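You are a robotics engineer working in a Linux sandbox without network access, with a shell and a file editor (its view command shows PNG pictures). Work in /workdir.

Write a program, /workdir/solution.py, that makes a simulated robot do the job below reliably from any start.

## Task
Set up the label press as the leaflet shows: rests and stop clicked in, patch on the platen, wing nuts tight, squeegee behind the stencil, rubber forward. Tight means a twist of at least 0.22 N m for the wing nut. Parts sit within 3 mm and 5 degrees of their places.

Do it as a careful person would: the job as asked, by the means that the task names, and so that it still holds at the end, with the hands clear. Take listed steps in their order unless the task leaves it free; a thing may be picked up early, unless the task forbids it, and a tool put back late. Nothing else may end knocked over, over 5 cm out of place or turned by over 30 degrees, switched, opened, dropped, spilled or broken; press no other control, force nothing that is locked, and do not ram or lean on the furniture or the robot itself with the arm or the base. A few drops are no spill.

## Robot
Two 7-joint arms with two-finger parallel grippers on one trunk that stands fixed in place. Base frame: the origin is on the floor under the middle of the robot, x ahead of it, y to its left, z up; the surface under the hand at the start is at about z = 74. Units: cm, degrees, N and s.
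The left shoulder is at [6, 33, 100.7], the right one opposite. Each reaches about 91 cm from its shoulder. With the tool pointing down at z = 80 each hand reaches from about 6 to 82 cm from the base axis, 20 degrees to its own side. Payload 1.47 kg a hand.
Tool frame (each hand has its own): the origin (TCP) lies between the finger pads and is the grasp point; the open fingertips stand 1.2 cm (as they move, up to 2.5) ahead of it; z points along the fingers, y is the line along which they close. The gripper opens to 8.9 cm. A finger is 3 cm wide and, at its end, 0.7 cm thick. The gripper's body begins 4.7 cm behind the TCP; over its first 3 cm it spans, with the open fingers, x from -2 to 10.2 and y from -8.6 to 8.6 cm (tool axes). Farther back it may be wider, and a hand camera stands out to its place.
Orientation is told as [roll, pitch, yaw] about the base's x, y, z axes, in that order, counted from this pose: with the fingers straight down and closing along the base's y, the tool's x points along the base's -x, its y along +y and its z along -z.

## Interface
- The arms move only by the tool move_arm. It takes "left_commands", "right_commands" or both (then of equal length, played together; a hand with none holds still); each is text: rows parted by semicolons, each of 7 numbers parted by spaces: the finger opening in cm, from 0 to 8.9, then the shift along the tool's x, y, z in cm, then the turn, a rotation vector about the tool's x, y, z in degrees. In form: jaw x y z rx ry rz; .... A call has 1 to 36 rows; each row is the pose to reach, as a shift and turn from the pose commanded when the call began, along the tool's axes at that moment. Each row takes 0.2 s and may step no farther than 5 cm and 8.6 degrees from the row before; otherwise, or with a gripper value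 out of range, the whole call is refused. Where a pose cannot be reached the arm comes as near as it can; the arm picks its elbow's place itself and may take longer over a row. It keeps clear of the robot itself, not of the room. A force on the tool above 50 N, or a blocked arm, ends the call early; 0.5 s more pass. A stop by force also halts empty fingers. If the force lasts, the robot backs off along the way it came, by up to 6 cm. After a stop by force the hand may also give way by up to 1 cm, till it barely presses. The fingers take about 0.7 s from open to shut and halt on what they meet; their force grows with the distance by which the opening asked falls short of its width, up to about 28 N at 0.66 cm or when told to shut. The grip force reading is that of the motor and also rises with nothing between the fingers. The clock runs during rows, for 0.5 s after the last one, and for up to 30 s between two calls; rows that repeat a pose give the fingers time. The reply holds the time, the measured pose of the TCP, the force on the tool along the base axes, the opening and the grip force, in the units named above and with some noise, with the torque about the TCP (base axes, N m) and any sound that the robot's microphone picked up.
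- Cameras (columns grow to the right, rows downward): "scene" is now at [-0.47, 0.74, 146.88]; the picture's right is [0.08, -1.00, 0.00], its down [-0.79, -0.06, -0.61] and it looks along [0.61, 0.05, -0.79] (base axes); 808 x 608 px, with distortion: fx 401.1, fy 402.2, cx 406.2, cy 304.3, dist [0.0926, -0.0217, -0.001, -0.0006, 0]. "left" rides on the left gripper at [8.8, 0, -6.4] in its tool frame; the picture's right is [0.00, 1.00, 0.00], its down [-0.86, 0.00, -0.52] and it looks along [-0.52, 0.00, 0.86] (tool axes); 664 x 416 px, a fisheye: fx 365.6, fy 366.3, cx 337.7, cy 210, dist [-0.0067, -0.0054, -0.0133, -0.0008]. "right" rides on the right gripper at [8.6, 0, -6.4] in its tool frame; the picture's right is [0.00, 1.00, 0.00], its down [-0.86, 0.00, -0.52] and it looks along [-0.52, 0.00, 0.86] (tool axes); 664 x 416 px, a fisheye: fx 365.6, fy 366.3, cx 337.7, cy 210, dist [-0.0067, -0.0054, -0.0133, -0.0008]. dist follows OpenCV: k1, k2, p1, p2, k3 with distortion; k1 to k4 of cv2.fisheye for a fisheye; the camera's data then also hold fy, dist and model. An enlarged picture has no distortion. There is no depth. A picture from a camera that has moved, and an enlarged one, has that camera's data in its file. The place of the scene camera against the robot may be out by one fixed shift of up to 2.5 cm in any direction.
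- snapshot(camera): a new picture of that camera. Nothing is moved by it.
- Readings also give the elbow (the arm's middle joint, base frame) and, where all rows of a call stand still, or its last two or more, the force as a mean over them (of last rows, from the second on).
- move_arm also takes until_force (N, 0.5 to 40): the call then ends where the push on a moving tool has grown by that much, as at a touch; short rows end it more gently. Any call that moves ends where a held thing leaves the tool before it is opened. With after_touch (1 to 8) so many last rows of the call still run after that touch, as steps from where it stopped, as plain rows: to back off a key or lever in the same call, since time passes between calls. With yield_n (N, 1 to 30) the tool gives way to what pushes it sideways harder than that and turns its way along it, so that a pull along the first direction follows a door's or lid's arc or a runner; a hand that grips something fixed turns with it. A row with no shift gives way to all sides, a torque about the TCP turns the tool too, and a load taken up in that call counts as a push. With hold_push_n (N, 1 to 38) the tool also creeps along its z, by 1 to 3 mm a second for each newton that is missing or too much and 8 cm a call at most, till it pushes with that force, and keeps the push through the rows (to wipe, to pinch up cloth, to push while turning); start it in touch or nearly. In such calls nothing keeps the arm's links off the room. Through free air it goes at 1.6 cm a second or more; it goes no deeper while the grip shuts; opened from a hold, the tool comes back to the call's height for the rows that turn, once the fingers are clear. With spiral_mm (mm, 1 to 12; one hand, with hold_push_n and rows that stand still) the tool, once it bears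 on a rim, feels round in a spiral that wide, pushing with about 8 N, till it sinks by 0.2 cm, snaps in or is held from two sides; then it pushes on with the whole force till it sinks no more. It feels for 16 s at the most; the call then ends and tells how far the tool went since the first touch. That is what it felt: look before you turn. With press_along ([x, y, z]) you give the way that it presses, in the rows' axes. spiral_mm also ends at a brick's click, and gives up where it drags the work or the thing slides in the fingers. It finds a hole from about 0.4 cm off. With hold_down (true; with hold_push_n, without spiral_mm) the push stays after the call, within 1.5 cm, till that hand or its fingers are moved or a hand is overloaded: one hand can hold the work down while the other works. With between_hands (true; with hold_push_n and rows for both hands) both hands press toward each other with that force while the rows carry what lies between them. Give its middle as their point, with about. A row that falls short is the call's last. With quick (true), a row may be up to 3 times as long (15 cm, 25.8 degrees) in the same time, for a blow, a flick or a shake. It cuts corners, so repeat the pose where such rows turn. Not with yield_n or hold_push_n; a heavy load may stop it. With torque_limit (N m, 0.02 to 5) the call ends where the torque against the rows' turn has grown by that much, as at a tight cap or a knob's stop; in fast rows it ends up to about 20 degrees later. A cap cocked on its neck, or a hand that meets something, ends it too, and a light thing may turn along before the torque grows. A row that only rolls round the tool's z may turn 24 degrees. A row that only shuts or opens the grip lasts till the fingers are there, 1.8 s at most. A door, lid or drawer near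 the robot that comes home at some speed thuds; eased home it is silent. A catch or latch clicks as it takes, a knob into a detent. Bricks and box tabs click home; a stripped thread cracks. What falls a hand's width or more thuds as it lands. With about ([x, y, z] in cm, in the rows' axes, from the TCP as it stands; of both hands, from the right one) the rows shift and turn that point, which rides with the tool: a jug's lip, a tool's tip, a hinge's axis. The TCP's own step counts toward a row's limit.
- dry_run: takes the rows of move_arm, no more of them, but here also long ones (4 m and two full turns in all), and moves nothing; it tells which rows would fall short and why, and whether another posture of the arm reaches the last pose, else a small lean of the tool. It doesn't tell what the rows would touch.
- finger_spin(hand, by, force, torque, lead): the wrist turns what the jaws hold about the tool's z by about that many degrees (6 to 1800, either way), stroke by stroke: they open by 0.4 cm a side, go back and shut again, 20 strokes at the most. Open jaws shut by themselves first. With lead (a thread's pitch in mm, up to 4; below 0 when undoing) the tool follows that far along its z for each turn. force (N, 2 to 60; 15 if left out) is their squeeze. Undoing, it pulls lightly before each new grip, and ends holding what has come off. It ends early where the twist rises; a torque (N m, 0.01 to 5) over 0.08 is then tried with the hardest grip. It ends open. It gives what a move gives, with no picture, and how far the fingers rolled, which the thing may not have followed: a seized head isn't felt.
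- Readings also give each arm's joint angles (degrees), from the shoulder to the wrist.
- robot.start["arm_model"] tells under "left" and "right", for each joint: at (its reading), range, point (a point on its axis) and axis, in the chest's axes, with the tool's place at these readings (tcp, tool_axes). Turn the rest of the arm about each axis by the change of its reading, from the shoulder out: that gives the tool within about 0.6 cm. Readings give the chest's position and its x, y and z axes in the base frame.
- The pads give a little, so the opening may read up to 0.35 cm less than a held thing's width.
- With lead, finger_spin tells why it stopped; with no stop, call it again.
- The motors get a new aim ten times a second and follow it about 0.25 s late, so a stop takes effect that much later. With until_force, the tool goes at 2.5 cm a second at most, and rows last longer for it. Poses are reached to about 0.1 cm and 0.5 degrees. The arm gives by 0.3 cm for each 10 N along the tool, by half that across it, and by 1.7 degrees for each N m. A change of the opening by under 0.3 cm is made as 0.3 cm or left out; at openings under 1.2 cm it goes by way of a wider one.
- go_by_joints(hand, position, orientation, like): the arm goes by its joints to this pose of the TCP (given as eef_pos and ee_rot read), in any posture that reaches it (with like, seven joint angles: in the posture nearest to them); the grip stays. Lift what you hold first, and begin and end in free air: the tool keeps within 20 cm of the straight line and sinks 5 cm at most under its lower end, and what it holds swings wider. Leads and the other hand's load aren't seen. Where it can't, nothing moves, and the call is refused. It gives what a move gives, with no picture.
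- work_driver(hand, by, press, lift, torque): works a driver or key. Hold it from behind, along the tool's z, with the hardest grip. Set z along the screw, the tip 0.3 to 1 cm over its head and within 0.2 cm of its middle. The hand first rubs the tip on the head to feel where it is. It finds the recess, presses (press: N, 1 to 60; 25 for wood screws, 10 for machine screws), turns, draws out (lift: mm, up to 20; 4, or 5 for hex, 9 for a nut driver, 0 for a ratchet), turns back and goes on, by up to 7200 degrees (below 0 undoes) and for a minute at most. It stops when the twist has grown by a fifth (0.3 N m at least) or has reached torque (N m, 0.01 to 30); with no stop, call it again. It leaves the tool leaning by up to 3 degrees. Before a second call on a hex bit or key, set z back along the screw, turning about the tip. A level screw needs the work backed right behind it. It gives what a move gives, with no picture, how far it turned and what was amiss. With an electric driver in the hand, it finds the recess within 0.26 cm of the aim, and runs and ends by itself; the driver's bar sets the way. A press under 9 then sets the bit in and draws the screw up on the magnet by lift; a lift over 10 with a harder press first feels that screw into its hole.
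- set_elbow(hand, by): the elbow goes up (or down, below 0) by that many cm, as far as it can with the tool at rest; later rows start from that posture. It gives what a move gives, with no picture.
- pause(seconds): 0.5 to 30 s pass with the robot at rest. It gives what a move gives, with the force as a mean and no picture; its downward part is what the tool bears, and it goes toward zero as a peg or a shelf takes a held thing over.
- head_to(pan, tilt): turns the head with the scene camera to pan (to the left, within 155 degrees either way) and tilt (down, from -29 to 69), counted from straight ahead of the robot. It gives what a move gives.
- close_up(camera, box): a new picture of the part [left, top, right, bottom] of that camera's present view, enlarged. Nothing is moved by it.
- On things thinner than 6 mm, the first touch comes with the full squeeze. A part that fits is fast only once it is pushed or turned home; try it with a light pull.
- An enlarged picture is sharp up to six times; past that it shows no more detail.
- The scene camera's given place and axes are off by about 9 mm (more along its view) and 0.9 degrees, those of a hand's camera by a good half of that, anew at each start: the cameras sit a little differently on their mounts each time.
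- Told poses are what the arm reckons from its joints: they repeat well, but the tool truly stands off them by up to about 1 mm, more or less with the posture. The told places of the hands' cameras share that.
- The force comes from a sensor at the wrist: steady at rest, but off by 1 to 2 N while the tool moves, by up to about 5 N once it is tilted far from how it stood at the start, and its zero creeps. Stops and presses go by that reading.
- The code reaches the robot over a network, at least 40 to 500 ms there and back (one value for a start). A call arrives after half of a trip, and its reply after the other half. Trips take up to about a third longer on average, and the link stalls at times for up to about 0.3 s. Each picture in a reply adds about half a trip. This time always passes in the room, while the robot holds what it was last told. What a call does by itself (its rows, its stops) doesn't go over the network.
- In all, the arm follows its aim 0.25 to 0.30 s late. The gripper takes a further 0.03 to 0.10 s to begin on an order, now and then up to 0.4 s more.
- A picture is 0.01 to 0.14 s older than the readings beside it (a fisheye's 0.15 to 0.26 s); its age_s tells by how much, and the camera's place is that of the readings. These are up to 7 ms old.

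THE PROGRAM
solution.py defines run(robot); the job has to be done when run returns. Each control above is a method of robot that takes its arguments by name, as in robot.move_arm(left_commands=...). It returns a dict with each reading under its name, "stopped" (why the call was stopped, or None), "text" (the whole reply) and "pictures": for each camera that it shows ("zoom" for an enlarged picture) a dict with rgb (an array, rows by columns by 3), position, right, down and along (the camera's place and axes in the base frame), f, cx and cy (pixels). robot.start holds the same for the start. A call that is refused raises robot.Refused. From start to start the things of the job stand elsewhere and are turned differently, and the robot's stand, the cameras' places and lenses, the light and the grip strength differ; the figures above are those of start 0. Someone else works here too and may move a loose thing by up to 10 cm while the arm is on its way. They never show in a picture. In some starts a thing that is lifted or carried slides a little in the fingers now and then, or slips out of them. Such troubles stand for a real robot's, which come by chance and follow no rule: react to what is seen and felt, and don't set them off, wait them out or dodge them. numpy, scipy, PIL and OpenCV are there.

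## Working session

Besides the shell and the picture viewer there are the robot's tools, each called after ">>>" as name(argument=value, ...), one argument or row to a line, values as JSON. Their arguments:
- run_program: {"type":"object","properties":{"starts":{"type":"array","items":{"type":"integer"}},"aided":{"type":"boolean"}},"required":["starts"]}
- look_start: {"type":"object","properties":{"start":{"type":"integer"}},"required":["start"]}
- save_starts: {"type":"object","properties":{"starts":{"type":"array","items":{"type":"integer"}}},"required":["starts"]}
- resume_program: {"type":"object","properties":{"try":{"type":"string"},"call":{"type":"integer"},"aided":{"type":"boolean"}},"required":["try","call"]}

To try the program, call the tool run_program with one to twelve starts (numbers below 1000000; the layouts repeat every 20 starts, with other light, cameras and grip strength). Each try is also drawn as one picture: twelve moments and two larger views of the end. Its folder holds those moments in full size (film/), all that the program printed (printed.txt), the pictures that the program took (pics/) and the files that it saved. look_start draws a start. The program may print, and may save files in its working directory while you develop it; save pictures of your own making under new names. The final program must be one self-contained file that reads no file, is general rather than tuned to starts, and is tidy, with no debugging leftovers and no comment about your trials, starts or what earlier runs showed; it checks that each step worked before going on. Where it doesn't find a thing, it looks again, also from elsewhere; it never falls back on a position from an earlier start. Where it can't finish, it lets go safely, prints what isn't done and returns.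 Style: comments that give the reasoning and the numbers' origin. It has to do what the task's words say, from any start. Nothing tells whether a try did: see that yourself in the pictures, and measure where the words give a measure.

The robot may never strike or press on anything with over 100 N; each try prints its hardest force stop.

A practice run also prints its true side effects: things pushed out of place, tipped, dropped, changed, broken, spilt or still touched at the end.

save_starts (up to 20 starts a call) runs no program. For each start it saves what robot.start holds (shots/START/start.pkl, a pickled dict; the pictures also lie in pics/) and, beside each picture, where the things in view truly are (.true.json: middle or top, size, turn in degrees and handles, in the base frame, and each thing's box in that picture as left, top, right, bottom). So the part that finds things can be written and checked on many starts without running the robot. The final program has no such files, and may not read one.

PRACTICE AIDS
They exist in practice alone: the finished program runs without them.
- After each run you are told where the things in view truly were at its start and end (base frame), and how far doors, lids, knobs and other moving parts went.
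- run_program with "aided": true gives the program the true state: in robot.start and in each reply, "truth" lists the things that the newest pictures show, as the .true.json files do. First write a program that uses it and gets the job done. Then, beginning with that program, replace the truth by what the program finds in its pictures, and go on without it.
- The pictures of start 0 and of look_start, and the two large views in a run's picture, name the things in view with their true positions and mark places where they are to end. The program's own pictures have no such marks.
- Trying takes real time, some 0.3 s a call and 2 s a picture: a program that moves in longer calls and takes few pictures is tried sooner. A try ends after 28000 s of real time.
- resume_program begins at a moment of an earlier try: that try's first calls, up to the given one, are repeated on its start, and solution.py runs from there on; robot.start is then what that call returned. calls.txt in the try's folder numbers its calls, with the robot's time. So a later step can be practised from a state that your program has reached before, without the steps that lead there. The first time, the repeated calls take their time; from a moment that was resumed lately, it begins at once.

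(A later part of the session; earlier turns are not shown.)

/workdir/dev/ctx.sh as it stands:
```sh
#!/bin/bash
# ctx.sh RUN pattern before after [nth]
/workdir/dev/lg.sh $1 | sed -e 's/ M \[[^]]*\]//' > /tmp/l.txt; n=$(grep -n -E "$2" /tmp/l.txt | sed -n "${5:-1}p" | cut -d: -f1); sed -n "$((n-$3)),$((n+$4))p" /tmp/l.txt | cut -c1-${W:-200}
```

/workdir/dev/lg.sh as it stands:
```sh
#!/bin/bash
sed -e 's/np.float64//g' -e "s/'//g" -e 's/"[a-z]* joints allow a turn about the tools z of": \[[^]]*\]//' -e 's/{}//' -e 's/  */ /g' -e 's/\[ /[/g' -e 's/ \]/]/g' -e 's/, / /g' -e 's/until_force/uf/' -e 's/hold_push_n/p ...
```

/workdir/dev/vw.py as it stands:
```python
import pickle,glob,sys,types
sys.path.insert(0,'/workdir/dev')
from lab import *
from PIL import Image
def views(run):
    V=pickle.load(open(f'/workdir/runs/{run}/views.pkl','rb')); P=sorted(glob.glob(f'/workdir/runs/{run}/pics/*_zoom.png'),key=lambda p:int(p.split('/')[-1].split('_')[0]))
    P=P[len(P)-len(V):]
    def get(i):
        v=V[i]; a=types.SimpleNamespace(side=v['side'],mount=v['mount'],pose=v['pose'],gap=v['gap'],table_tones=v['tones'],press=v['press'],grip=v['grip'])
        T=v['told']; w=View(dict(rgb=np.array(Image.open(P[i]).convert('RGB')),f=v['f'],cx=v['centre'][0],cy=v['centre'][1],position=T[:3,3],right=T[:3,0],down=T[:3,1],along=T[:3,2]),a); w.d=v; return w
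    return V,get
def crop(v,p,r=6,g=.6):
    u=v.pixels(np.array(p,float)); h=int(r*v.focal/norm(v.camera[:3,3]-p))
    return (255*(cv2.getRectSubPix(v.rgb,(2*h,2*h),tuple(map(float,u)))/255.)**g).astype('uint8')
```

```bash
cd /workdir; dev/lg.sh 020_start418 | sed -e 's/ M \[[^]]*\]//' -e 's/F \[[^]]*\]//' | sed -n '/PICK squeegee/,$p' | grep -v 'go_b' | cut -c1-200 | head -120
```

```text
PICK squeegee right cost 0 width 4.2 [-21.49 -33.28 0.81]
 #715 1286s r 18 jaw [8.900] [-21.5 -33.31 9.08] [0.1 0.1 149.2]  gap 8.89
 #717 1289s r 1 jaw [8.900] [-21.49 -33.28 9.13] [0.1 0.1 149.4]  gap 8.89
 #719 picture r
 confirm squeegee [0.04 -0.1 0. 0. 0. 0.12] vs truth [0.21 -0.04 0.07] tilt 0 score 0.59
 #720 1292s r 2 jaw [5.600] [-21.5 -33.28 9.03] [0.1 0.1 149.4]  gap 5.59
 #721 1293s r 4 jaw [5.600] [-21.41 -33.33 6.06] [0.1 0 149.4]  gap 5.59
 #722 1296s r 10 jaw [5.600] {uf: 4} [-21.37 -33.32 3.07] [0.1 0.1 149.4]  gap 5.59
 #723 1297s r 2 jaw [3.400] [-21.38 -33.32 3.06] [0.1 0.1 149.4]  gap 4.22
 #725 picture r
 #726 1300s r 6 jaw [3.400] [-21.42 -33.32 4.58] [0.1 0.1 149.4]  gap 4.22
 #727 1302s r 5 jaw [3.400] [-21.41 -33.33 9.06] [0.1 0.1 149.4]  gap 4.22
 inhand (0.76 -0.18 0.01 0.28)
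 #728 1304s r 13 jaw [3.400] [-11.1 -17.57 18.12] [0 -0.2 116.8]  gap 3.31 STOP row 9 the held thing left the tool; the commanded pose is now the measured one {heard: thud}
TROUBLE the right hand did not get to [45. 5. 86.]: row 9 the held thing left the tool; the commanded pose is now the measured one
 #729 1306s r 2 jaw [8.900] [-11.09 -17.6 18.11] [0 -0.2 116.8]  gap 8.89
 #730 1311s r 20 jaw [8.900] [-12.46 -17.69 17.87] [-3.3 -2.0 -123.0]  gap 8.89
 #731 1315s r 20 jaw [8.900] [-13.89 -17.67 17.62] [-0.1 8.0 3.5]  gap 8.89
 #732 1316s r 1 jaw [8.900] [-13.88 -17.67 17.63] [-0.1 8.0 3.5]  gap 8.89
 #734 picture r
 #735 1321s r 15 jaw [8.900] [-11.22 -14.69 17.64] [0.1 7.9 -86.3]  gap 8.89
 #737 1323s r 1 jaw [8.900] [-11.24 -14.67 17.66] [0.1 7.9 -86.2]  gap 8.89
 #739 picture r
 #740 1328s r 15 jaw [8.900] [-8.28 -17.39 17.66] [0.1 8.3 -176.6]  gap 8.89
 #741 1329s r 1 jaw [8.900] [-8.3 -17.39 17.64] [0.1 8.3 -176.5]  gap 8.89
 #743 picture r
 finds squeegee [(0.75 -13.0 -22.3 0.6 up) (0.75 -13.0 -22.3 0.6 up) (0.75 -13.0 -22.3 0.6 up) (0.75 -13.0 -22.3 0.6 up)] vs truth [0.09 -0. -0.09] tilt 0
PICK squeegee right cost 0 width 4.2 [-12.98 -22.27 0.65]
 #744 1348s r 20 jaw [8.900] [-13.34 -22.63 8.86] [4.0 0.3 -55.2]  gap 8.89
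 #745 1349s r 1 jaw [8.900] [-13.33 -22.61 8.87] [4.0 0.3 -55.4]  gap 8.89
 #747 picture r
 confirm squeegee [-0.05 -0.02 0. -0.01 -0. -0.15] vs truth [0.06 -0.05 -0.09] tilt 0 score 0.83
 #748 1351s r 2 jaw [5.600] [-13.33 -22.61 8.87] [4.0 0.4 -55.4]  gap 5.59
 #749 1352s r 3 jaw [5.600] [-13.27 -22.5 5.92] [4.0 0.4 -55.4]  gap 5.59
 #750 1355s r 10 jaw [5.600] {uf: 4} [-13.13 -22.42 2.92] [4.0 0.3 -55.4]  gap 5.59
 #751 1357s r 2 jaw [3.400] [-13.14 -22.42 2.93] [4.0 0.3 -55.4]  gap 4.26
 #753 picture r
 #754 1360s r 6 jaw [3.400] [-13.08 -22.44 4.42] [4.0 0.3 -55.4]  gap 4.26
 #755 1362s r 5 jaw [3.400] [-13.05 -22.42 8.98] [4.0 0.3 -55.4]  gap 4.26
 inhand (0.77 -0.06 -0.05 0.12)
 #756 1364s r 9 jaw [3.400] [-8.83 -5.84 15.79] [1.0 0.3 -81.7]  gap 3.46 STOP row 8 the held thing left the tool; the commanded pose is now the measured one
TROUBLE the right hand did not get to [45. 5. 86.]: row 8 the held thing left the tool; the commanded pose is now the measured one
 #757 1369s r 18 jaw [3.400] [-26.69 -47.04 25.95] [0.2 -0.1 -47.2]  gap 3.46
 #759 1371s r 1 jaw [3.400] [-26.68 -47.07 26.05] [0.2 0.4 -47.2]  gap 3.46
 #760 1375s l 15 jaw [8.900] [-12. 0.53 21.9] [0.2 7.8 -10.2]  gap 8.89
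 #762 1377s l 1 jaw [8.900] [-11.98 0.55 22.08] [0.1 7.8 -10.1]  gap 8.89
 #764 picture l
 #765 1382s l 15 jaw [8.900] [-9.74 -2.74 22.11] [0.1 7.8 79.6]  gap 8.89
 #766 1383s l 1 jaw [8.900] [-9.74 -2.76 22.08] [0.1 7.8 79.6]  gap 8.89
 #768 picture l
 #769 1388s l 15 jaw [8.900] [-6.4 -0.49 22.08] [-0.3 8.0 169.7]  gap 8.89
 #770 1389s l 1 jaw [8.900] [-6.41 -0.51 22.08] [-0.3 8.0 169.5]  gap 8.89
 #772 picture l
CHECK squeegee 3 score 0.02 share 0.08 miss [0.08 0.17 -3.6] fit vs truth [-1.39 16.74 3.82] tilt 143 goal vs truth [-1.46 16.57 3.82] tilt 143
 #773 1392s r 2 jaw [8.900] [-26.7 -47.06 26.05] [0.1 0.4 -47.3]  gap 8.89
 #774 1397s l 20 jaw [8.900] [-24.98 36.34 26.36] [0.2 -0.6 53.3]  gap 8.89
 #775 1398s l 1 jaw [8.900] [-26.56 36.99 26.09] [0 0 47.2]  gap 8.89
 #777 1400s l 1 jaw [8.900] [-26.57 36.96 26.02] [0 0 47.2]  gap 8.89
 #778 1404s r 16 jaw [8.900] [-11.54 -6.46 22.27] [0.3 8.1 13.9]  gap 8.89
 #780 1406s r 1 jaw [8.900] [-11.55 -6.52 22.07] [-0.1 7.8 13.8]  gap 8.89
 #782 picture r
 #783 1412s r 15 jaw [8.900] [-9.46 -3.07 22.08] [0.1 7.6 -76.2]  gap 8.89
 #784 1412s r 1 jaw [8.900] [-9.46 -3.09 22.05] [0.2 7.6 -76.1]  gap 8.89
 #786 picture r
 #787 1417s r 15 jaw [8.900] [-6.09 -5.18 22.11] [0.3 8.0 -166.3]  gap 8.89
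 #788 1418s r 1 jaw [8.900] [-6.09 -5.18 22.12] [0.3 8.0 -166.2]  gap 8.89
 #790 picture r
 finds squeegee [(0.72 -7.7 -16.6 1.2 up) (0.72 -7.7 -16.6 1.2 up) (0.72 -7.7 -16.6 1.2 up) (0.72 -7.7 -16.6 1.2 up)] vs truth [0.09 -0.04 -0.23] tilt 143
TROUBLE no grasp brings the squeegee to its place
 #791 1442s r 20 jaw [8.900] [-8.78 -13.73 19.07] [-2.8 1.7 -47.2]  gap 8.89
 #792 1444s r 8 jaw [8.900] [-10.46 -16.79 17.98] [-0.1 8.0 2.9]  gap 8.89
 #793 1445s r 1 jaw [8.900] [-10.45 -16.77 18.] [-0.1 8.0 2.7]  gap 8.89
 #795 picture r
 #796 1450s r 15 jaw [8.900] [-7.71 -13.82 18.07] [0 7.8 -87.4]  gap 8.89
 #797 1451s r 1 jaw [8.900] [-7.73 -13.83 18.05] [0 7.8 -87.2]  gap 8.89
 #799 picture r
 #800 1456s r 15 jaw [8.900] [-4.87 -16.55 18.08] [0 8.0 -177.6]  gap 8.89
 #801 1457s r 1 jaw [8.900] [-4.88 -16.54 18.08] [0 8.0 -177.4]  gap 8.89
 #803 picture r
 finds squeegee [(0.76 -7.6 -16.6 1.3 up) (0.76 -7.6 -16.6 1.3 up) (0.75 -7.6 -16.6 1.2 up) (0.69 -7.5 -16.7 0.4 up)] vs truth [0.12 0. -0.14] tilt 143
TROUBLE no grasp brings the squeegee to its place
 #804 1478s r 20 jaw [8.900] [-8.53 -16.8 17.93] [-2.5 0.9 -55.7]  gap 8.89
 #805 1481s r 9 jaw [8.900] [-10.4 -16.77 18.1] [-0.1 7.7 2.7]  gap 8.89
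 #806 1482s r 1 jaw [8.900] [-10.41 -16.74 18.1] [-0.1 7.6 2.6]  gap 8.89
 #808 picture r
 #809 1487s r 15 jaw [8.900] [-7.7 -13.82 18.15] [0.2 7.8 -87.4]  gap 8.89
 #810 1488s r 1 jaw [8.900] [-7.73 -13.8 18.1] [0.2 7.8 -87.2]  gap 8.89
 #812 picture r
 #813 1493s r 15 jaw [8.900] [-4.79 -16.45 18.16] [0.2 8.0 -177.1]  gap 8.89
 #814 1494s r 1 jaw [8.900] [-4.8 -16.46 18.13] [0.2 8.0 -177.2]  gap 8.89
 #816 picture r
 finds squeegee [(0.8 -7.6 -16.6 1.3 up) (0.75 -7.6 -16.6 1.3 up) (0.75 -7.6 -16.6 1.3 up) (0.69 -7.5 -16.8 0.4 up)] vs truth [0.12 -0.01 -0.14] tilt 143
TROUBLE no grasp brings the squeegee to its place
 #817 1516s r 20 jaw [8.900] [-23.87 -46.17 26.17] [0.1 -1.2 -59.7]  gap 8.89
 #818 1517s r 2 jaw [8.900] [-26.71 -47.03 26.11] [0 -0.2 -46.9]  gap 8.89
 #820 1520s r 1 jaw [8.900] [-26.71 -47.06 25.99] [0.4 0.1 -47.5]  gap 8.89
cpu 115 MB 312
```

```bash
cd /workdir; W=210 dev/ctx.sh 020_start402 'held thing left' 14 40 2 | grep -v 'go_b' | sed -e 's/F \[[^]]*\]//' | grep -v 'picture'; cd dev; python t10.py 020_start418 squeegee 795,799,803 1
```

```text
 #673 1194s l 20 jaw [8.900] [-7.47 -13.81 13.29] [0.1 0.4 130.4]  gap 8.89
 #674 1196s l 2 jaw [8.900] [-10.43 -20.05 9.07] [-0.1 -0.2 139.1]  gap 8.89
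 #676 1199s l 1 jaw [8.900] [-10.59 -20.17 9.17] [0.2 0 139.0]  gap 8.89
 confirm nut [0.01 -0.07 0. 0. 0. 0.59] vs truth [0.09 0.05 0.09] tilt 0 score 0.77
 #679 1202s l 2 jaw [5.600] [-10.54 -20.14 9.16] [0 0.1 139.0]  gap 5.56
 #680 1204s l 4 jaw [5.600] [-10.53 -20.08 6.08] [0 0.1 139.5]  gap 5.56
 #681 1206s l 10 jaw [5.600] {uf: 4} [-10.53 -20.09 3.18] [0 0.2 139.5]  gap 5.56
 #682 1208s l 2 jaw [3.360] [-10.53 -20.08 3.19] [0 0.2 139.5]  gap 4.16
 #685 1212s l 6 jaw [3.360] [-10.56 -20.06 4.61] [0 0.1 139.5]  gap 4.16
 #686 1213s l 5 jaw [3.360] [-10.51 -20.09 9.16] [0 0.2 139.5]  gap 4.16
 inhand (0.72 -0.18 0 0.15)
 #687 1215s l 20 jaw [3.360] [-9.07 -17.49 15.35] [0.3 0.6 157.0]  gap 3.35 STOP row 5 the held thing left the tool; the commanded pose is now the measured one {heard: thud}
TROUBLE the left hand did not get to [51. 16. 88.]: row 5 the held thing left the tool; the commanded pose is now the measured one
 #688 1220s l 20 jaw [3.360] [-24.76 31.07 26.44] [-0.5 0.1 52.7]  gap 3.35
 #689 1221s l 1 jaw [3.360] [-26.66 31.98 26.] [0 -0.3 47.5]  gap 3.35
 #691 1223s l 1 jaw [3.360] [-26.65 32.06 25.98] [-0.2 0.2 47.5]  gap 3.35
 #692 1227s r 15 jaw [8.900] [-10.65 -17.74 15.07] [0.3 8.0 7.9]  gap 8.84
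 #694 1230s r 1 jaw [8.900] [-10.58 -17.64 14.9] [-0.1 7.9 7.8]  gap 8.84
 #697 1235s r 15 jaw [8.900] [-9.31 -15.96 14.93] [-0.1 8.0 -82.2]  gap 8.84
 #698 1236s r 1 jaw [8.900] [-9.33 -15.97 14.91] [-0.1 8.0 -82.1]  gap 8.84
 #701 1240s r 15 jaw [8.900] [-7.62 -17.27 14.87] [0.1 8.1 -172.1]  gap 8.84
 #702 1241s r 1 jaw [8.900] [-7.63 -17.26 14.88] [0.1 8.1 -172.0]  gap 8.84
 finds nut [(0.72 -11.7 -25.8 1.0 side) (0.72 -11.7 -25.8 1.0 side) (0.72 -11.7 -25.8 1.0 side) (0.72 -11.7 -25.8 1.0 side)] vs truth [0.06 -0.03 -0.05] tilt 180
TROUBLE no grasp brings the nut to its place
 #705 1272s r 20 jaw [8.900] [-11.33 -23.63 14.68] [-3.0 1.6 -51.0]  gap 8.84
 #706 1275s r 8 jaw [8.900] [-13.22 -25.71 14.79] [0 8.1 0.2]  gap 8.84
 #707 1276s r 1 jaw [8.900] [-13.23 -25.71 14.79] [0 8.1 0.1]  gap 8.84
 #710 1281s r 15 jaw [8.900] [-11.71 -24.22 14.81] [0 7.8 -90.1]  gap 8.84
 #711 1282s r 1 jaw [8.900] [-11.7 -24.2 14.79] [0 7.8 -90.0]  gap 8.84
 #714 1286s r 15 jaw [8.900] [-10.18 -25.73 14.71] [0.1 7.8 -179.9]  gap 8.84
 #715 1287s r 1 jaw [8.900] [-10.18 -25.74 14.7] [0.1 7.8 -179.8]  gap 8.84
 finds nut [(0.71 -11.7 -25.7 1.0 side) (0.67 -11.7 -25.7 1.1 side) (0.67 -11.7 -25.7 1.1 side) (0.67 -11.7 -25.7 1.1 side)] vs truth [0.05 0.02 -0.05] tilt 180
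TROUBLE no grasp brings the nut to its place
 #718 1315s r 20 jaw [8.900] [-12.14 -25.81 14.55] [-2.8 1.4 -57.7]  gap 8.84
 #719 1318s r 9 jaw [8.900] [-13.29 -25.69 14.77] [-0.2 8.1 0.1]  gap 8.84
 #720 1318s r 1 jaw [8.900] [-13.27 -25.68 14.77] [-0.2 8.1 0.1]  gap 8.84
 #723 1324s r 15 jaw [8.900] [-11.74 -24.2 14.81] [-0.2 7.8 -89.9]  gap 8.84
 #724 1324s r 1 jaw [8.900] [-11.76 -24.2 14.77] [-0.2 7.8 -89.8]  gap 8.84
 #727 1330s r 15 jaw [8.900] [-10.21 -25.69 14.75] [0.3 7.8 -179.8]  gap 8.84
 #729 1332s r 1 jaw [8.900] [-10.22 -25.71 14.87] [-0.2 8.1 -179.8]  gap 8.84
11.7 s
  0.76 [ 47.02 -11.5   75.36] tilt 37 roll 1 err [ 0.12  0.   -0.14] true tilt 143 [73.6, 77.4]
  0.76 [ 47.02 -11.5   75.36] tilt 37 roll 1 err [ 0.12  0.   -0.14] true tilt 143 [73.6, 77.4]
  0.75 [ 47.03 -11.52  75.27] tilt 33 roll 0 err [ 0.13 -0.02 -0.23] true tilt 143 [73.6, 77.4]
  0.69 [ 47.18 -11.66  74.43] tilt 18 roll 1 err [ 0.28 -0.16 -1.07] true tilt 143 [73.6, 77.4]
  0.68 [ 46.94 -11.25  74.87] tilt 0 roll 0 err [ 0.04  0.25 -0.63] true tilt 143 [73.6, 77.4]
```

View /tmp/m0.png

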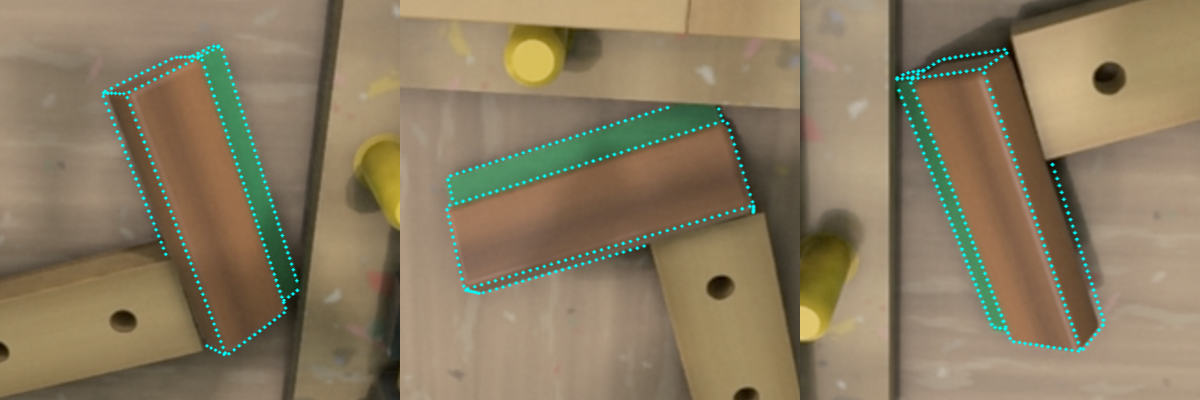

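```bash
cd /workdir; for r in 408 409 404 419; do echo == $r; W=170 dev/ctx.sh 020_start$r 'TROUBLE' 10 30 | grep -v 'go_b' | sed -e 's/F \[[^]]*\]//' | awk '/TROUBLE/{t=1} !t|| !/^ #/' | head -15; done
```

```text
== 408
PICK spacer right cost 0 width 2.4 [7.14 -13.53 0.43]
 #306 546s r 6 jaw [8.900] [7.13 -13.54 8.51] [-0.4 0 -121.5]  gap 8.89
 #307 547s r 1 jaw [8.900] [7.12 -13.49 8.55] [-0.4 0.1 -121.4]  gap 8.89
 #309 picture r
 confirm spacer [0.01 0.04 0. 0. 0. 0.] vs truth [-0.12 0.06 0.07] tilt 0 score 0.87
 #310 551s r 2 jaw [3.800] [7.12 -13.49 8.54] [-0.4 0.1 -121.4]  gap 3.74
 #311 552s r 4 jaw [3.800] [7.16 -13.49 5.51] [-0.4 0.1 -121.4]  gap 3.74
 #312 553s r 1 jaw [3.800] [7.16 -13.46 5.56] [0.3 -0.2 -121.4]  gap 3.74
 #313 556s r 10 jaw [3.800] {uf: 4} [7.12 -13.48 2.57] [0.2 -0.2 -121.4]  gap 3.74
 #314 558s r 2 jaw [1.600] [7.13 -13.48 2.59] [0.2 -0.2 -121.4]  gap 1.56
TROUBLE the fingers shut to 1.56 cm where the spacer was
 finds spacer [(0.85 7.3 -21.2 0.4 up) (0.81 7.3 -21.2 0.4 up) (0.75 7.3 -21.2 0.4 up) (0.56 7.3 -21.1 0.5 side)] vs truth [-0.14 -0.05 0.07] tilt 0
PICK spacer right cost 0 width 2.4 [7.34 -21.2 0.43]
 confirm spacer [0.01 0.05 0. 0. 0. -0.] vs truth [-0.13 -0. 0.07] tilt 0 score 0.79
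 inhand (0.81 -0.01 -0.07 0.04)
== 409
 #345 584s r 1 jaw [8.900] [-15.5 -47.58 8.53] [-0.1 0.3 153.5]  gap 8.85
 #347 picture r
 confirm spacer [0.01 -0.02 0. 0. 0. 0.] vs truth [0.11 -0.05 0.07] tilt 0 score 0.79
 #348 588s r 2 jaw [3.800] [-15.5 -47.58 8.53] [-0.1 0.3 153.5]  gap 3.81
 #349 589s r 4 jaw [3.800] [-15.54 -47.6 5.53] [-0.1 0.1 153.5]  gap 3.81
 #350 590s r 1 jaw [3.800] [-15.5 -47.6 5.56] [-0.1 0.1 153.5]  gap 3.81
 #351 591s r 1 jaw [3.800] [-15.51 -47.6 5.56] [-0.1 0.1 153.0]  gap 3.81
 #352 592s r 1 jaw [3.800] [-15.6 -47.59 5.52] [-0.1 0.1 153.0]  gap 3.81
 #353 594s r 10 jaw [3.800] {uf: 4} [-15.56 -47.54 2.53] [-0.1 0.1 153.0]  gap 3.81
 #354 596s r 2 jaw [1.600] [-15.57 -47.55 2.53] [-0.1 0.1 153.0]  gap 1.59
TROUBLE the fingers shut to 1.59 cm where the spacer was
 finds spacer [(0.85 -6.7 -46.0 0.4 up) (0.81 -6.7 -46.0 0.4 up) (0.49 -7.4 -45.8 1.2 side) (0.49 -7.4 -45.8 1.2 side)] vs truth [0.07 -0.02 0.07] tilt 0
PICK spacer right cost 0 width 2.4 [-6.72 -45.99 0.38]
 confirm spacer [0. 0.01 0. 0. 0. 0.] vs truth [0.07 -0.01 0.07] tilt 0 score 0.87
 inhand (0.87 0.01 -0.03 -0.03)
== 404
 finds squeegee [(0.75 -19.9 -21.6 0.8 up)] vs truth [0. -0.02 0.07] tilt 0
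PICK squeegee right cost 0 width 4.2 [-19.92 -21.58 0.79]
 #669 1240s r 4 jaw [8.900] [-19.98 -21.53 9.07] [-0.1 0.1 -81.9]  gap 8.88
 #670 1241s r 1 jaw [8.900] [-19.96 -21.56 9.1] [0 0 -82.0]  gap 8.88
 #672 picture r
 confirm squeegee [0.04 -0.07 0. 0. 0. -0.16] vs truth [0.05 -0.09 0.07] tilt 0 score 0.78
 #673 1244s r 2 jaw [5.600] [-19.96 -21.56 9.1] [0 0 -82.0]  gap 5.6
 #674 1246s r 4 jaw [5.600] [-19.94 -21.65 6.07] [-0.1 0 -82.0]  gap 5.6
 #675 1248s r 10 jaw [5.600] {uf: 4} [-19.84 -21.61 3.14] [0.1 0 -82.5]  gap 5.6
 #676 1250s r 2 jaw [3.400] [-19.71 -21.58 3.32] [0.2 0 -82.5]  gap 3.45
TROUBLE the fingers shut to 3.45 cm where the squeegee was
 finds squeegee [(0.69 -20.1 -21.6 0.7 up) (0.69 -20.1 -21.6 0.7 up) (0.69 -20.1 -21.6 0.7 up) (0.68 -20.0 -21.6 0.8 up)] vs truth [-0.03 -0.02 -0.04] tilt 0
PICK squeegee right cost 0 width 4.2 [-20.05 -21.58 0.68]
 confirm squeegee [-0.03 0.06 0. -0.03 -0. -0.32] vs truth [-0.06 0.04 -0.04] tilt 0 score 0.78
 inhand (0.68 -0.22 0.12 0.19)
== 419
PICK squeegee right cost 0 width 4.2 [-21.34 -24.27 0.83]
 #681 1354s r 6 jaw [8.900] [-21.4 -24.26 9.14] [0.1 0.1 -67.7]  gap 8.88
 #682 1355s r 1 jaw [8.900] [-21.37 -24.22 9.14] [0.1 0 -67.8]  gap 8.88
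 #684 picture r
 confirm squeegee [0.01 -0.04 0. 0. 0. 0.16] vs truth [-0.02 -0.03 0.04] tilt 0 score 0.80
 #685 1359s r 2 jaw [5.600] [-21.38 -24.22 9.14] [0.1 0 -67.8]  gap 5.57
 #686 1360s r 4 jaw [5.600] [-21.37 -24.28 6.1] [0.1 0 -67.8]  gap 5.57
 #687 1363s r 10 jaw [5.600] {uf: 4} [-21.35 -24.31 3.08] [0 0 -67.8]  gap 5.57
 #688 1365s r 2 jaw [3.400] [-21.35 -24.31 3.11] [0.1 0 -67.9]  gap 4.19
 #690 picture r
TROUBLE the squeegee doesnt sit in the fingers as it should [(0.3 -0.14 -0.05 0.39)]
 finds squeegee [(0.73 -18.9 -29.9 0.6 up) (0.73 -18.9 -29.9 0.6 up) (0.73 -18.9 -29.9 0.6 up) (0.73 -18.9 -29.9 0.6 up)] vs truth [-0.05 -0.15 -0.23] tilt 0
PICK squeegee right cost 0 width 4.2 [-18.94 -29.92 0.56]
 confirm squeegee [-0.01 0.34 -0. -0. 0. 0.12] vs truth [-0.2 0.16 -0.23] tilt 0 score 0.74
 inhand (0.76 0.03 0.09 -0)
```

```bash
cd /workdir; for r in 416 418; do echo == $r; dev/lg.sh 020_start$r > /tmp/l.txt; n=$(grep -n 'twist came' /tmp/l.txt | head -1 | cut -d: -f1); sed -n "$((n-62)),$((n-33))p;$((n-4)),$((n))p" /tmp/l.txt | cut -c1-190; done
```

```text
== 416
 #648 1112s l 2 jaw [3.360] [-4.01 5.57 10.99] [-0.4 -0.2 -159.4] F [0.1 -0.1 -0.3] M [0.03 0.01 -0.03] gap 4.16
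 #649 1117s l 13 jaw [3.360] {tl: 0.08} [-4.04 5.55 10.92] [0 0.2 20.6] F [-0.9 -0.1 -0.1] M [0.04 -0.02 0.01] gap 4.16
 #650 1118s l 2 jaw [5.360] [-3.99 5.55 10.88] [0 0.2 20.6] F [0.1 0 -0.5] M [-0.01 0.01 0.03] gap 5.36
 #651 1121s l 8 jaw [5.360] [-4.02 5.54 10.93] [0 0 -159.3] F [0 -0.4 -0.2] M [0.06 0 0.02] gap 5.36
 #652 1122s l 2 jaw [3.360] [-4.01 5.57 10.97] [-0.2 -0.2 -159.4] F [0.3 -0.3 -0.1] M [0.09 0.03 -0.02] gap 4.16
 #653 1128s l 13 jaw [3.360] {tl: 0.08} [-4.05 5.57 10.88] [0 0 20.4] F [-0.2 -0.2 0] M [0.05 0.04 0.04] gap 4.16
 #654 1130s l 2 jaw [5.360] [-4.05 5.57 10.88] [0 0 20.3] F [0.2 -0.3 0] M [0.04 0.03 0.01] gap 5.36
 #655 1132s l 8 jaw [5.360] [-4.02 5.52 10.84] [0 -0.2 -159.7] F [0.1 -0.7 -0.1] M [0.09 0.02 0.01] gap 5.36
 #656 1134s l 2 jaw [3.360] [-4.05 5.57 10.85] [-0.1 -0.2 -159.8] F [-0.1 -0.5 -0.1] M [0.14 0 0.02] gap 4.16
 #657 1138s l 12 jaw [3.360] {tl: 0.08} [-4.01 5.56 10.78] [0 0.1 20.8] F [0.2 -0.2 -0.2] M [0.06 -0.07 0.01] gap 4.16
 #658 1139s l 2 jaw [5.360] [-3.96 5.53 10.75] [0 0.1 20.8] F [0.2 -0.6 0] M [0.09 0.04 0.03] gap 5.36
 #659 1141s l 8 jaw [5.360] [-4.02 5.56 10.82] [0 -0.4 -159.0] F [-0.1 -0.5 -0.1] M [0.06 -0.02 0.01] gap 5.36
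 #660 1143s l 2 jaw [3.360] [-4.02 5.55 10.83] [-0.1 -0.4 -159.2] F [-0.1 -0.4 -0.1] M [0.09 -0.03 -0.02] gap 4.16
 #661 1147s l 13 jaw [3.360] {tl: 0.08} [-4.04 5.55 10.76] [0 0 20.2] F [-0.2 -0.3 0] M [0.08 0.02 0.01] gap 4.16
 #662 1148s l 2 jaw [5.360] [-4.04 5.55 10.76] [0 0 20.2] F [0.1 -0.4 -0.1] M [0.06 0.02 0] gap 5.36
 #663 1150s l 8 jaw [5.360] [-4.01 5.51 10.77] [-0.1 -0.1 -159.8] F [-0.3 -1.1 -0.3] M [0.15 -0.03 0.03] gap 5.36
 #664 1152s l 2 jaw [3.360] [-3.97 5.57 10.75] [-0.2 -0.2 -159.7] F [0.2 -0.2 0] M [0.03 0.03 -0.02] gap 4.16
 #665 1157s l 12 jaw [3.360] {tl: 0.08} [-4.07 5.54 10.7] [0.1 0.2 20.1] F [-2.9 -0.2 0.3] M [0.09 0.04 0.05] gap 4.16
 #666 1158s l 2 jaw [5.360] [-4. 5.54 10.7] [0.1 0.2 19.9] F [0.1 -0.4 -0.1] M [0.05 0.01 0.01] gap 5.36
 #667 1160s l 8 jaw [5.360] [-4. 5.62 10.66] [0.1 -0.2 -159.8] F [0 -0.5 -0.3] M [0.07 0 0.01] gap 5.36
 #668 1162s l 2 jaw [3.360] [-3.99 5.56 10.71] [-0.4 -0.1 -160.0] F [0 -0.9 0] M [0.11 0 -0.03] gap 4.16
 #669 1166s l 12 jaw [3.360] {tl: 0.08} [-4.02 5.56 10.66] [0 0.1 72.5] F [-0.1 -0.2 0] M [0.03 -0.01 -0.01] gap 4.16 STOP row 10 the torque grew by the amount asked; the commanded pose is n
 #670 1167s l 2 jaw [5.360] [-4.05 5.55 10.65] [0 0 72.5] F [0.2 -0.2 0] M [0 0.03 0.02] gap 5.36
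 #671 1168s l 1 jaw [5.360] [-4.03 5.58 11.18] [-0.1 0 72.5] F [0.2 -0.5 -0.2] M [0.06 0.04 0.01] gap 5.36
 #672 1170s l 4 jaw [5.360] [-4. 5.55 11.14] [-0.2 -0.2 162.6] F [-0.2 -0.2 -0.3] M [0.03 -0.02 0.01] gap 5.36
 #673 1171s l 2 jaw [0] [-4. 5.57 11.13] [-0.2 -0.2 162.4] F [0.2 0.3 -0.4] M [0.05 -0.01 -0.02] gap 0.44
 #674 1172s l 3 jaw [0] [-4. 5.57 11.13] [-0.2 -0.1 160.4] F [0.7 -0.4 -0.2] M [0.02 -0.03 0.04] gap 0.44
 #675 1174s l 3 jaw [0] [-4. 5.57 11.13] [-0.2 -0.1 158.6] F [0.2 -0.5 -0.3] M [0.03 -0.03 0.04] gap 0.44
 #676 1175s l 3 jaw [0] [-4. 5.57 11.13] [-0.2 -0.1 156.5] F [-0.1 -0.5 -0.3] M [0.02 -0.03 0.04] gap 0.44
 #677 1176s l 3 jaw [0] [-4.01 5.56 11.14] [-0.2 -0.1 154.3] F [0 -0.4 -0.4] M [0.02 -0.03 0.02] gap 0.44
 #706 1212s l 3 jaw [0] [-4.01 5.57 11.12] [0 0 96.3] F [0.2 -0.7 0] M [0.06 0.01 0.04] gap 0.44
 #707 1213s l 3 jaw [0] [-4.01 5.57 11.12] [0.1 -0.1 94.4] F [-0.2 -0.3 0] M [0.01 -0.03 0.04] gap 0.44
 #708 1215s l 2 jaw [5.360] [-4.04 5.53 11.21] [-0.1 0 94.4] F [-0.3 -0.2 0] M [0.02 -0.03 0.02] gap 5.4
 #709 1217s l 7 jaw [5.360] [-4.1 5.52 17.17] [-0.1 0 94.4] F [-0.1 -0.1 -0.3] M [0.01 -0.02 0.02] gap 5.4
TROUBLE the nuts twist came to only 0.04 N m
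== 418
 #470 786s r 14 jaw [3.360] [-4.06 -5.49 15.26] [0 0 5.9] F [0.3 -0.3 -0.4] M [0.03 0.06 -0.01] gap 4.14
 #471 787s r 1 jaw [3.360] [-4.03 -5.46 13.73] [0 0 5.8] F [0.2 -0.1 -0.4] M [0.02 0.05 0] gap 4.14
 #473 picture r
 watch nut fits [0.75 0.75 0.35 0.29 0.31] first (-0.22 -0.01 0.11) vs truth [-0.14 0.01 0.05] tilt 1
 press [0.01 -0.07 0. 0. 0. -0.13] abs [54.65 5.01 74.07]
 #474 790s r 2 jaw [3.360] [-4.04 -5.6 12.21] [0 0 5.8] F [0.6 -0.5 -0.5] M [0.07 0.09 0] gap 4.14
 #475 792s r 11 jaw [3.360] {uf: 4} [-4.04 -5.57 11.74] [0 0 5.8] F [0.5 -0.8 -0.1] M [0.12 0.08 -0.01] gap 4.14 STOP row 6 touch
 lower left 0.76
 #476 809s r 3 jaw [3.360] {push: 8 spiral_mm: 4 press_along: [0 0 1.0]} [-4.02 -5.58 10.69] [0.2 -0.9 4.5] F [-0.7 0.8 7.6] M [0.04 0.09 -0.03] gap 4.14 {the right tool went since the first
 #477 810s r 1 jaw [3.360] {uf: 4} [-4.02 -5.58 10.69] [0.3 -1.0 4.5] F [2.7 2.6 -0.6] M [-0.04 0.04 -0.02] gap 4.14 STOP row 1 touch
 lower left -0.29
 #478 814s r 13 jaw [3.360] {push: 4 tl: 0.15} [-4.07 -5.6 10.63] [0.3 0.8 -140.8] F [0.9 0.8 5.3] M [-0.02 0.15 0.04] gap 4.14
 #479 817s r 13 jaw [3.360] {push: 4 tl: 0.15} [-4.03 -5.53 10.55] [-0.6 -0.7 74.4] F [0.9 2.5 4.3] M [0.05 -0.02 0.02] gap 4.14
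 #480 819s r 10 jaw [3.360] {uf: 7} [-4.03 -5.53 10.55] [-0.5 -0.6 74.4] F [2.9 2.5 -0.5] M [0.13 -0.02 0.03] gap 4.14 STOP row 6 touch
 #481 820s r 2 jaw [5.360] [-4.16 -5.71 10.54] [-0.1 0.6 74.3] F [0 -0.4 0.2] M [0.05 0.02 0] gap 5.36
 #482 822s r 8 jaw [5.360] [-4.17 -5.74 10.57] [0.1 -0.5 -105.6] F [0.5 -0.1 0] M [0.01 0.11 -0.03] gap 5.36
 #483 824s r 2 jaw [3.360] [-4.09 -5.75 10.63] [0.1 -0.4 -105.8] F [0.6 -0.9 2.7] M [0.03 0.17 -0.02] gap 4.14
 #484 829s r 12 jaw [3.360] {tl: 0.08} [-3.97 -5.37 10.58] [0.1 -0.1 76.1] F [4.2 8.4 -0.3] M [0.15 0.11 0.04] gap 4.14
 #485 831s r 2 jaw [5.360] [-4.17 -5.89 10.46] [0 0.4 75.9] F [0.7 -0.8 0.2] M [0.12 0.12 -0.01] gap 5.36
 #486 833s r 8 jaw [5.360] [-4.13 -5.94 10.46] [0.2 -0.6 -103.8] F [0.4 0.3 -0.2] M [-0.05 0.06 0] gap 5.36
 #487 835s r 2 jaw [3.360] [-4.13 -5.92 10.47] [0.2 -0.6 -103.9] F [0.5 0.1 -0.1] M [-0.02 0.08 0] gap 4.14
 #488 840s r 13 jaw [3.360] {tl: 0.08} [-4.24 -5.24 10.42] [0.2 -0.2 125.4] F [-0.8 0.5 0.9] M [0 0.16 -0.05] gap 4.14 STOP row 11 the torque grew by the amount asked; the commanded pose is 
 #489 841s r 2 jaw [5.360] [-4.24 -5.24 10.41] [0.2 -0.2 125.5] F [0.4 0.3 -0.1] M [-0.04 0.07 -0.01] gap 5.36
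 #490 842s r 1 jaw [5.360] [-4.05 -5.57 11.19] [-0.1 0.1 125.1] F [0.4 -0.2 -0.5] M [0.03 0.06 0] gap 5.36
 #491 844s r 4 jaw [5.360] [-4.05 -5.64 11.12] [0.2 -0.1 -144.9] F [-0.1 -0.3 -0.5] M [0.02 0.01 0] gap 5.36
 #492 845s r 2 jaw [0] [-3.99 -5.52 11.4] [0.1 0.2 -145.0] F [0.5 -0.1 3.0] M [0.11 0.1 -0.04] gap 0.46
 #493 846s r 3 jaw [0] [-3.99 -5.52 11.4] [0.1 0.1 -146.7] F [-0.7 -1.1 3.6] M [-0.04 0.12 0.03] gap 0.46
 #494 848s r 3 jaw [0] [-3.99 -5.52 11.4] [0.1 0.1 -148.7] F [-0.7 -1.7 3.8] M [0.02 0.1 0.03] gap 0.46
 #495 849s r 3 jaw [0] [-3.98 -5.52 11.4] [0.1 0.1 -150.7] F [-0.5 -1.4 3.3] M [-0.01 0.14 0.03] gap 0.46
 #496 850s r 3 jaw [0] [-3.98 -5.52 11.4] [0.1 0.1 -152.6] F [-0.7 -1.4 3.3] M [0.04 0.15 0.03] gap 0.46
 #525 886s r 3 jaw [0] [-3.97 -5.58 11.38] [-0.1 0 149.4] F [-1.5 -0.7 3.9] M [-0.03 0.05 0.03] gap 0.46
 #526 887s r 3 jaw [0] [-3.97 -5.58 11.37] [-0.1 0 147.5] F [-1.3 -1.3 3.7] M [0.07 0.12 0.03] gap 0.46
 #527 889s r 2 jaw [5.360] [-3.96 -5.61 11.36] [-0.1 0 147.5] F [0.5 -0.6 -0.3] M [0.09 0.09 -0.01] gap 5.32
 #528 891s r 7 jaw [5.360] [-4.04 -5.56 17.17] [-0.1 0 147.0] F [0 -0.1 -0.5] M [0.01 0 -0.01] gap 5.32
TROUBLE the nuts twist came to only 0.04 N m
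```

```bash
cd /workdir; for r in 404 406 409 415; do echo == $r; dev/lg.sh 020_start$r | grep -A16 'tl: 0.08.*STOP' | sed -e 's/the torque grew.*//' | awk '/tl: 0.08/{print substr($0,1,150); next} /r 3 jaw|l 3 jaw/{match($0,/M \[[^]]*\]/); m=substr($0,RSTART,RLENGTH); n=split(m,a," "); printf "%s ", a[n]} /^--/{print ""}'; echo; done; for r in 402 404 406 408 409 411 415 416 418 419; do dev/lg.sh 020_start$r | grep -B1 'push: 4 tl' | grep 'lower left' | tr '\n' ' '; dev/lg.sh 020_start$r | grep -c 'tl: 0.08'; done
```

```text
== 404
 #536 992s r 31 jaw [3.360] {tl: 0.08} [-4.04 -5.42 10.34] [0.1 -0.2 -174.7] F [0 0.4 0.1] M [0.09 0.05 -0.05] gap 4.2 STOP row 12 
-0.01] 0.07] 0] 0.11] 0.06] 0.17] 0.08] 0.25] 0.29] 0.15] 0.15] 0.2] 
 #639 1196s r 30 jaw [3.360] {tl: 0.08} [-3.87 5.6 10.31] [-0.1 0.1 -170.3] F [0.9 0.3 0] M [0.26 0.02 -0.01] gap 4.15 STOP row 13 
-0.02] 0.01] 0.05] 0.08] 0.11] 0.13] 0.27] 0.25] 0.28] 0.3] 0.29] 0.46] 
== 406
 #516 991s r 30 jaw [3.360] {tl: 0.08} [-3.97 -5.54 10.35] [-0.1 0 -172.0] F [0.9 0.4 0.1] M [0.01 0.01 0.07] gap 4.21 STOP row 12 
-0.01] 0.03] 0.16] 0.12] 0.04] 0.21] 0.16] 0.17] 0.29] 0.28] 0.39] 0.33] 
 #650 1270s r 30 jaw [3.360] {tl: 0.08} [-4.11 5.44 10.33] [0.2 0.2 -167.9] F [0.6 1.8 -0.2] M [-0.1 0.01 -0.09] gap 4.16 STOP row 13 
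0.01] -0.01] 0.11] 0.13] 0.17] 0.27] 0.23] 0.19] 0.34] 0.35] 0.4] 0.39] 
== 409
 #558 990s r 30 jaw [3.360] {tl: 0.08} [-4.12 -5.55 10.37] [0.2 0.1 -170.6] F [1.1 0.5 0.3] M [0.06 0.03 -0.07] gap 4.17 STOP row 12 
0.04] 0.02] 0] 0.06] 0.14] 0.08] 0.12] 0.17] 0.26] 0.28] 0.38] 0.26] 
 #692 1258s r 31 jaw [3.360] {tl: 0.08} [-4.08 5.5 10.28] [0 -0.3 161.2] F [-0.4 0.4 -0.5] M [0.35 -0.15 -0.04] gap 4.17 STOP row 19 
0.05] 0.14] 0.08] 0.17] 0.24] 0.2] 0.27] 0.26] 0.32] 0.36] 0.42] 0.47] 
== 415
 #526 901s r 31 jaw [3.360] {tl: 0.08} [-3.87 -5.46 10.35] [-0.1 0 -167.8] F [1.1 0.1 0.3] M [0.05 -0.07 -0.09] gap 4.2 STOP row 12 
0.01] -0.01] 0.01] 0.12] 0.02] 0.18] 0.21] 0.26] 0.17] 0.3] 0.23] 0.19] 
 #633 1114s r 30 jaw [3.360] {tl: 0.08} [-3.84 5.55 10.38] [-0.1 -0.4 -167.1] F [-1.2 -1.1 0.1] M [0.26 0.06 -0.07] gap 4.15 STOP row 14 
0.17] 0.15] 0.09] 0.23] 0.27] 0.33] 0.17] 0.25] 0.27] 0.18] 0.28] 0.23] 
 lower left 0.01 11
 lower left 0.01  lower left 0.03 22
 lower left 0.07  lower left 0.05 22
 lower left 0.05  lower left 0.06 22
 lower left -0.01  lower left 0.09 22
 lower left 0.03  lower left 0.05 22
 lower left 0.04  lower left 0.04 22
 lower left 0.03  lower left 0.13 22
 lower left -0.29  lower left 0.02 22
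 lower left 0.06  lower left 0.07 22
```

```bash
cd /workdir; for r in 402 404 406 408 409 411 415 416 418 419; do dev/lg.sh 020_start$r | grep 'yield_n' | sed -E 's/.*\{push: ([0-9]+).* F \[([^]]*)\].*gap [0-9.]+(.*)/\1(\2)\3/' | grep -E 'snap|^1\(|STOP' | sed -e 's/{heard: snap}/*/' | tr '\n' ' '; echo; done; dev/lg.sh 020_start406 | grep -A3 'push: 1 yield' | cut -c1-150
```

```text
20(-0.5 0.6 19.5) * 1(-0.6 0.4 0) 14(0.2 -0.9 13.5) * 1(0.5 -0.8 0.6) 20(0.5 0.3 20.4) * 1(0.6 -0.1 0.3) 
26(-0.5 -0.4 26.3) * 1(-0.2 -0.1 0.9) 1(0.1 0.1 0.8) 14(0.3 -0.1 13.3) * 1(-0.2 0 0.2) 
32(-0.6 0.3 32.1) * 1(0 0.1 0.6) 26(0.5 1.2 24.4) * 1(0 0.6 0.7) 14(-1.3 0.2 13.2) * 1(-0.9 -0.2 2.1) 
14(-0.5 -1.1 14.0) * 1(0.2 0 0.6) 14(0.1 -0.4 13.8) * 1(0 0 0.3) 20(-0.3 -0.6 20.0) * 1(0.3 0 0.4) 
20(-1.3 -0.3 20.5) * 1(-0.7 -0.2 0.5) 20(-0.7 -1.4 20.0) * 1(-1.0 -0.3 0.3) 26(-1.1 -1.3 25.5) * 1(-0.9 -0.6 0.7) 
20(0.8 -0.6 19.1) * 1(-0.3 0.7 0.2) 20(-1.5 -0.6 22.1) * 1(-0.5 -0.6 2.5) 26(0.2 0.4 24.7) * 1(-0.2 0.2 0.7) 
20(-0.1 0.4 18.7) * 1(-0.4 -0.4 1.0) 26(-0.3 -0.7 26.6) * 1(0.1 0.1 0.6) 20(-0.3 0.3 18.8) * 1(0.1 -0.1 0.4) 
14(-0.3 0.1 12.9) * 1(-0.1 -0.4 0.4) 26(-0.9 -1.0 26.7) * 1(0.1 -0.1 0.5) 26(-1.0 -0.4 26.3) * 1(-0.4 -0.2 0.8) 
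20(-0.5 -1.0 21.0) * 1(-0.1 0 0.7) 20(-0.1 -0.6 19.3) * 1(0.2 -0.1 0.5) 20(-0.3 -0.6 20.7) * 1(0.1 0.3 0.3) 
26(-0.4 0.3 26.6) * 1(-0.2 0.1 0.2) 14(-0.9 -0.8 15.9) * 1(-0.7 0.7 0.2) 20(-1.4 -0.9 20.0) * 1(0 0.3 0.5) 
 #131 256s r 10 jaw [0] {push: 1 yield_n: 1} [-21.14 6.51 6.7] [-0.1 -1.0 -125.8] F [0 0.1 0.6] M [0 -0.05 0] gap 0
 #132 258s r 6 jaw [0] [-21.15 6.5 12.68] [-0.1 -1.0 -125.8] F [-0.3 0.2 -0.2] M [-0.02 -0.04 0] gap 0
 #133 260s r 2 jaw [8.900] [-21.1 6.51 12.65] [0.1 -0.8 -125.8] F [-0.3 0.3 0] M [-0.04 -0.05 0] gap 8.88
 #134 265s r 20 jaw [8.900] [-1.84 -23.59 16.38] [-0.1 7.8 -10.3] F [-0.5 0.2 0.3] M [-0.01 -0.08 0.01] gap 8.88
--
 #177 338s r 10 jaw [0] {push: 1 yield_n: 1} [-21.14 -7.32 6.69] [0.1 -0.7 -136.7] F [0 0.6 0.7] M [0.01 -0.05 0.01] gap 0
 #178 340s r 7 jaw [0] [-21.17 -7.34 12.72] [0.1 -0.7 -136.7] F [-0.1 0.2 -0.2] M [-0.01 -0.02 0] gap 0
 #179 342s r 2 jaw [8.900] [-21.16 -7.34 12.71] [0.1 -0.7 -136.7] F [-0.1 0.2 -0.1] M [-0.02 -0.02 0] gap 8.88
 #180 347s r 20 jaw [8.900] [-1.54 -28.49 17.48] [0.2 8.1 -15.5] F [-0.5 0.1 -0.2] M [0 -0.07 0] gap 8.88
--
 #221 415s r 10 jaw [0] {push: 1 yield_n: 1} [-9.76 -11.15 8.21] [-0.1 -0.8 -148.5] F [-0.9 -0.2 2.1] M [-0.05 -0.05 0.01] gap 0
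 #222 417s r 6 jaw [0] [-9.77 -11.13 14.14] [-0.1 -0.6 -148.5] F [-0.4 0.3 -0.3] M [-0.04 -0.06 0] gap 0
 #223 422s r 18 jaw [0] [-31.66 -47.05 25.79] [0.2 -0.3 -47.2] F [-0.7 0.5 -0.4] M [-0.06 -0.09 0.01] gap 0
 #224 423s go_b r 1 jaw [] [-31.63 -47.05 25.81] [0.3 -0.3 -47.2] F [-0.3 0.4 -0.2] M [-0.06 -0.05 0] gap 0
```

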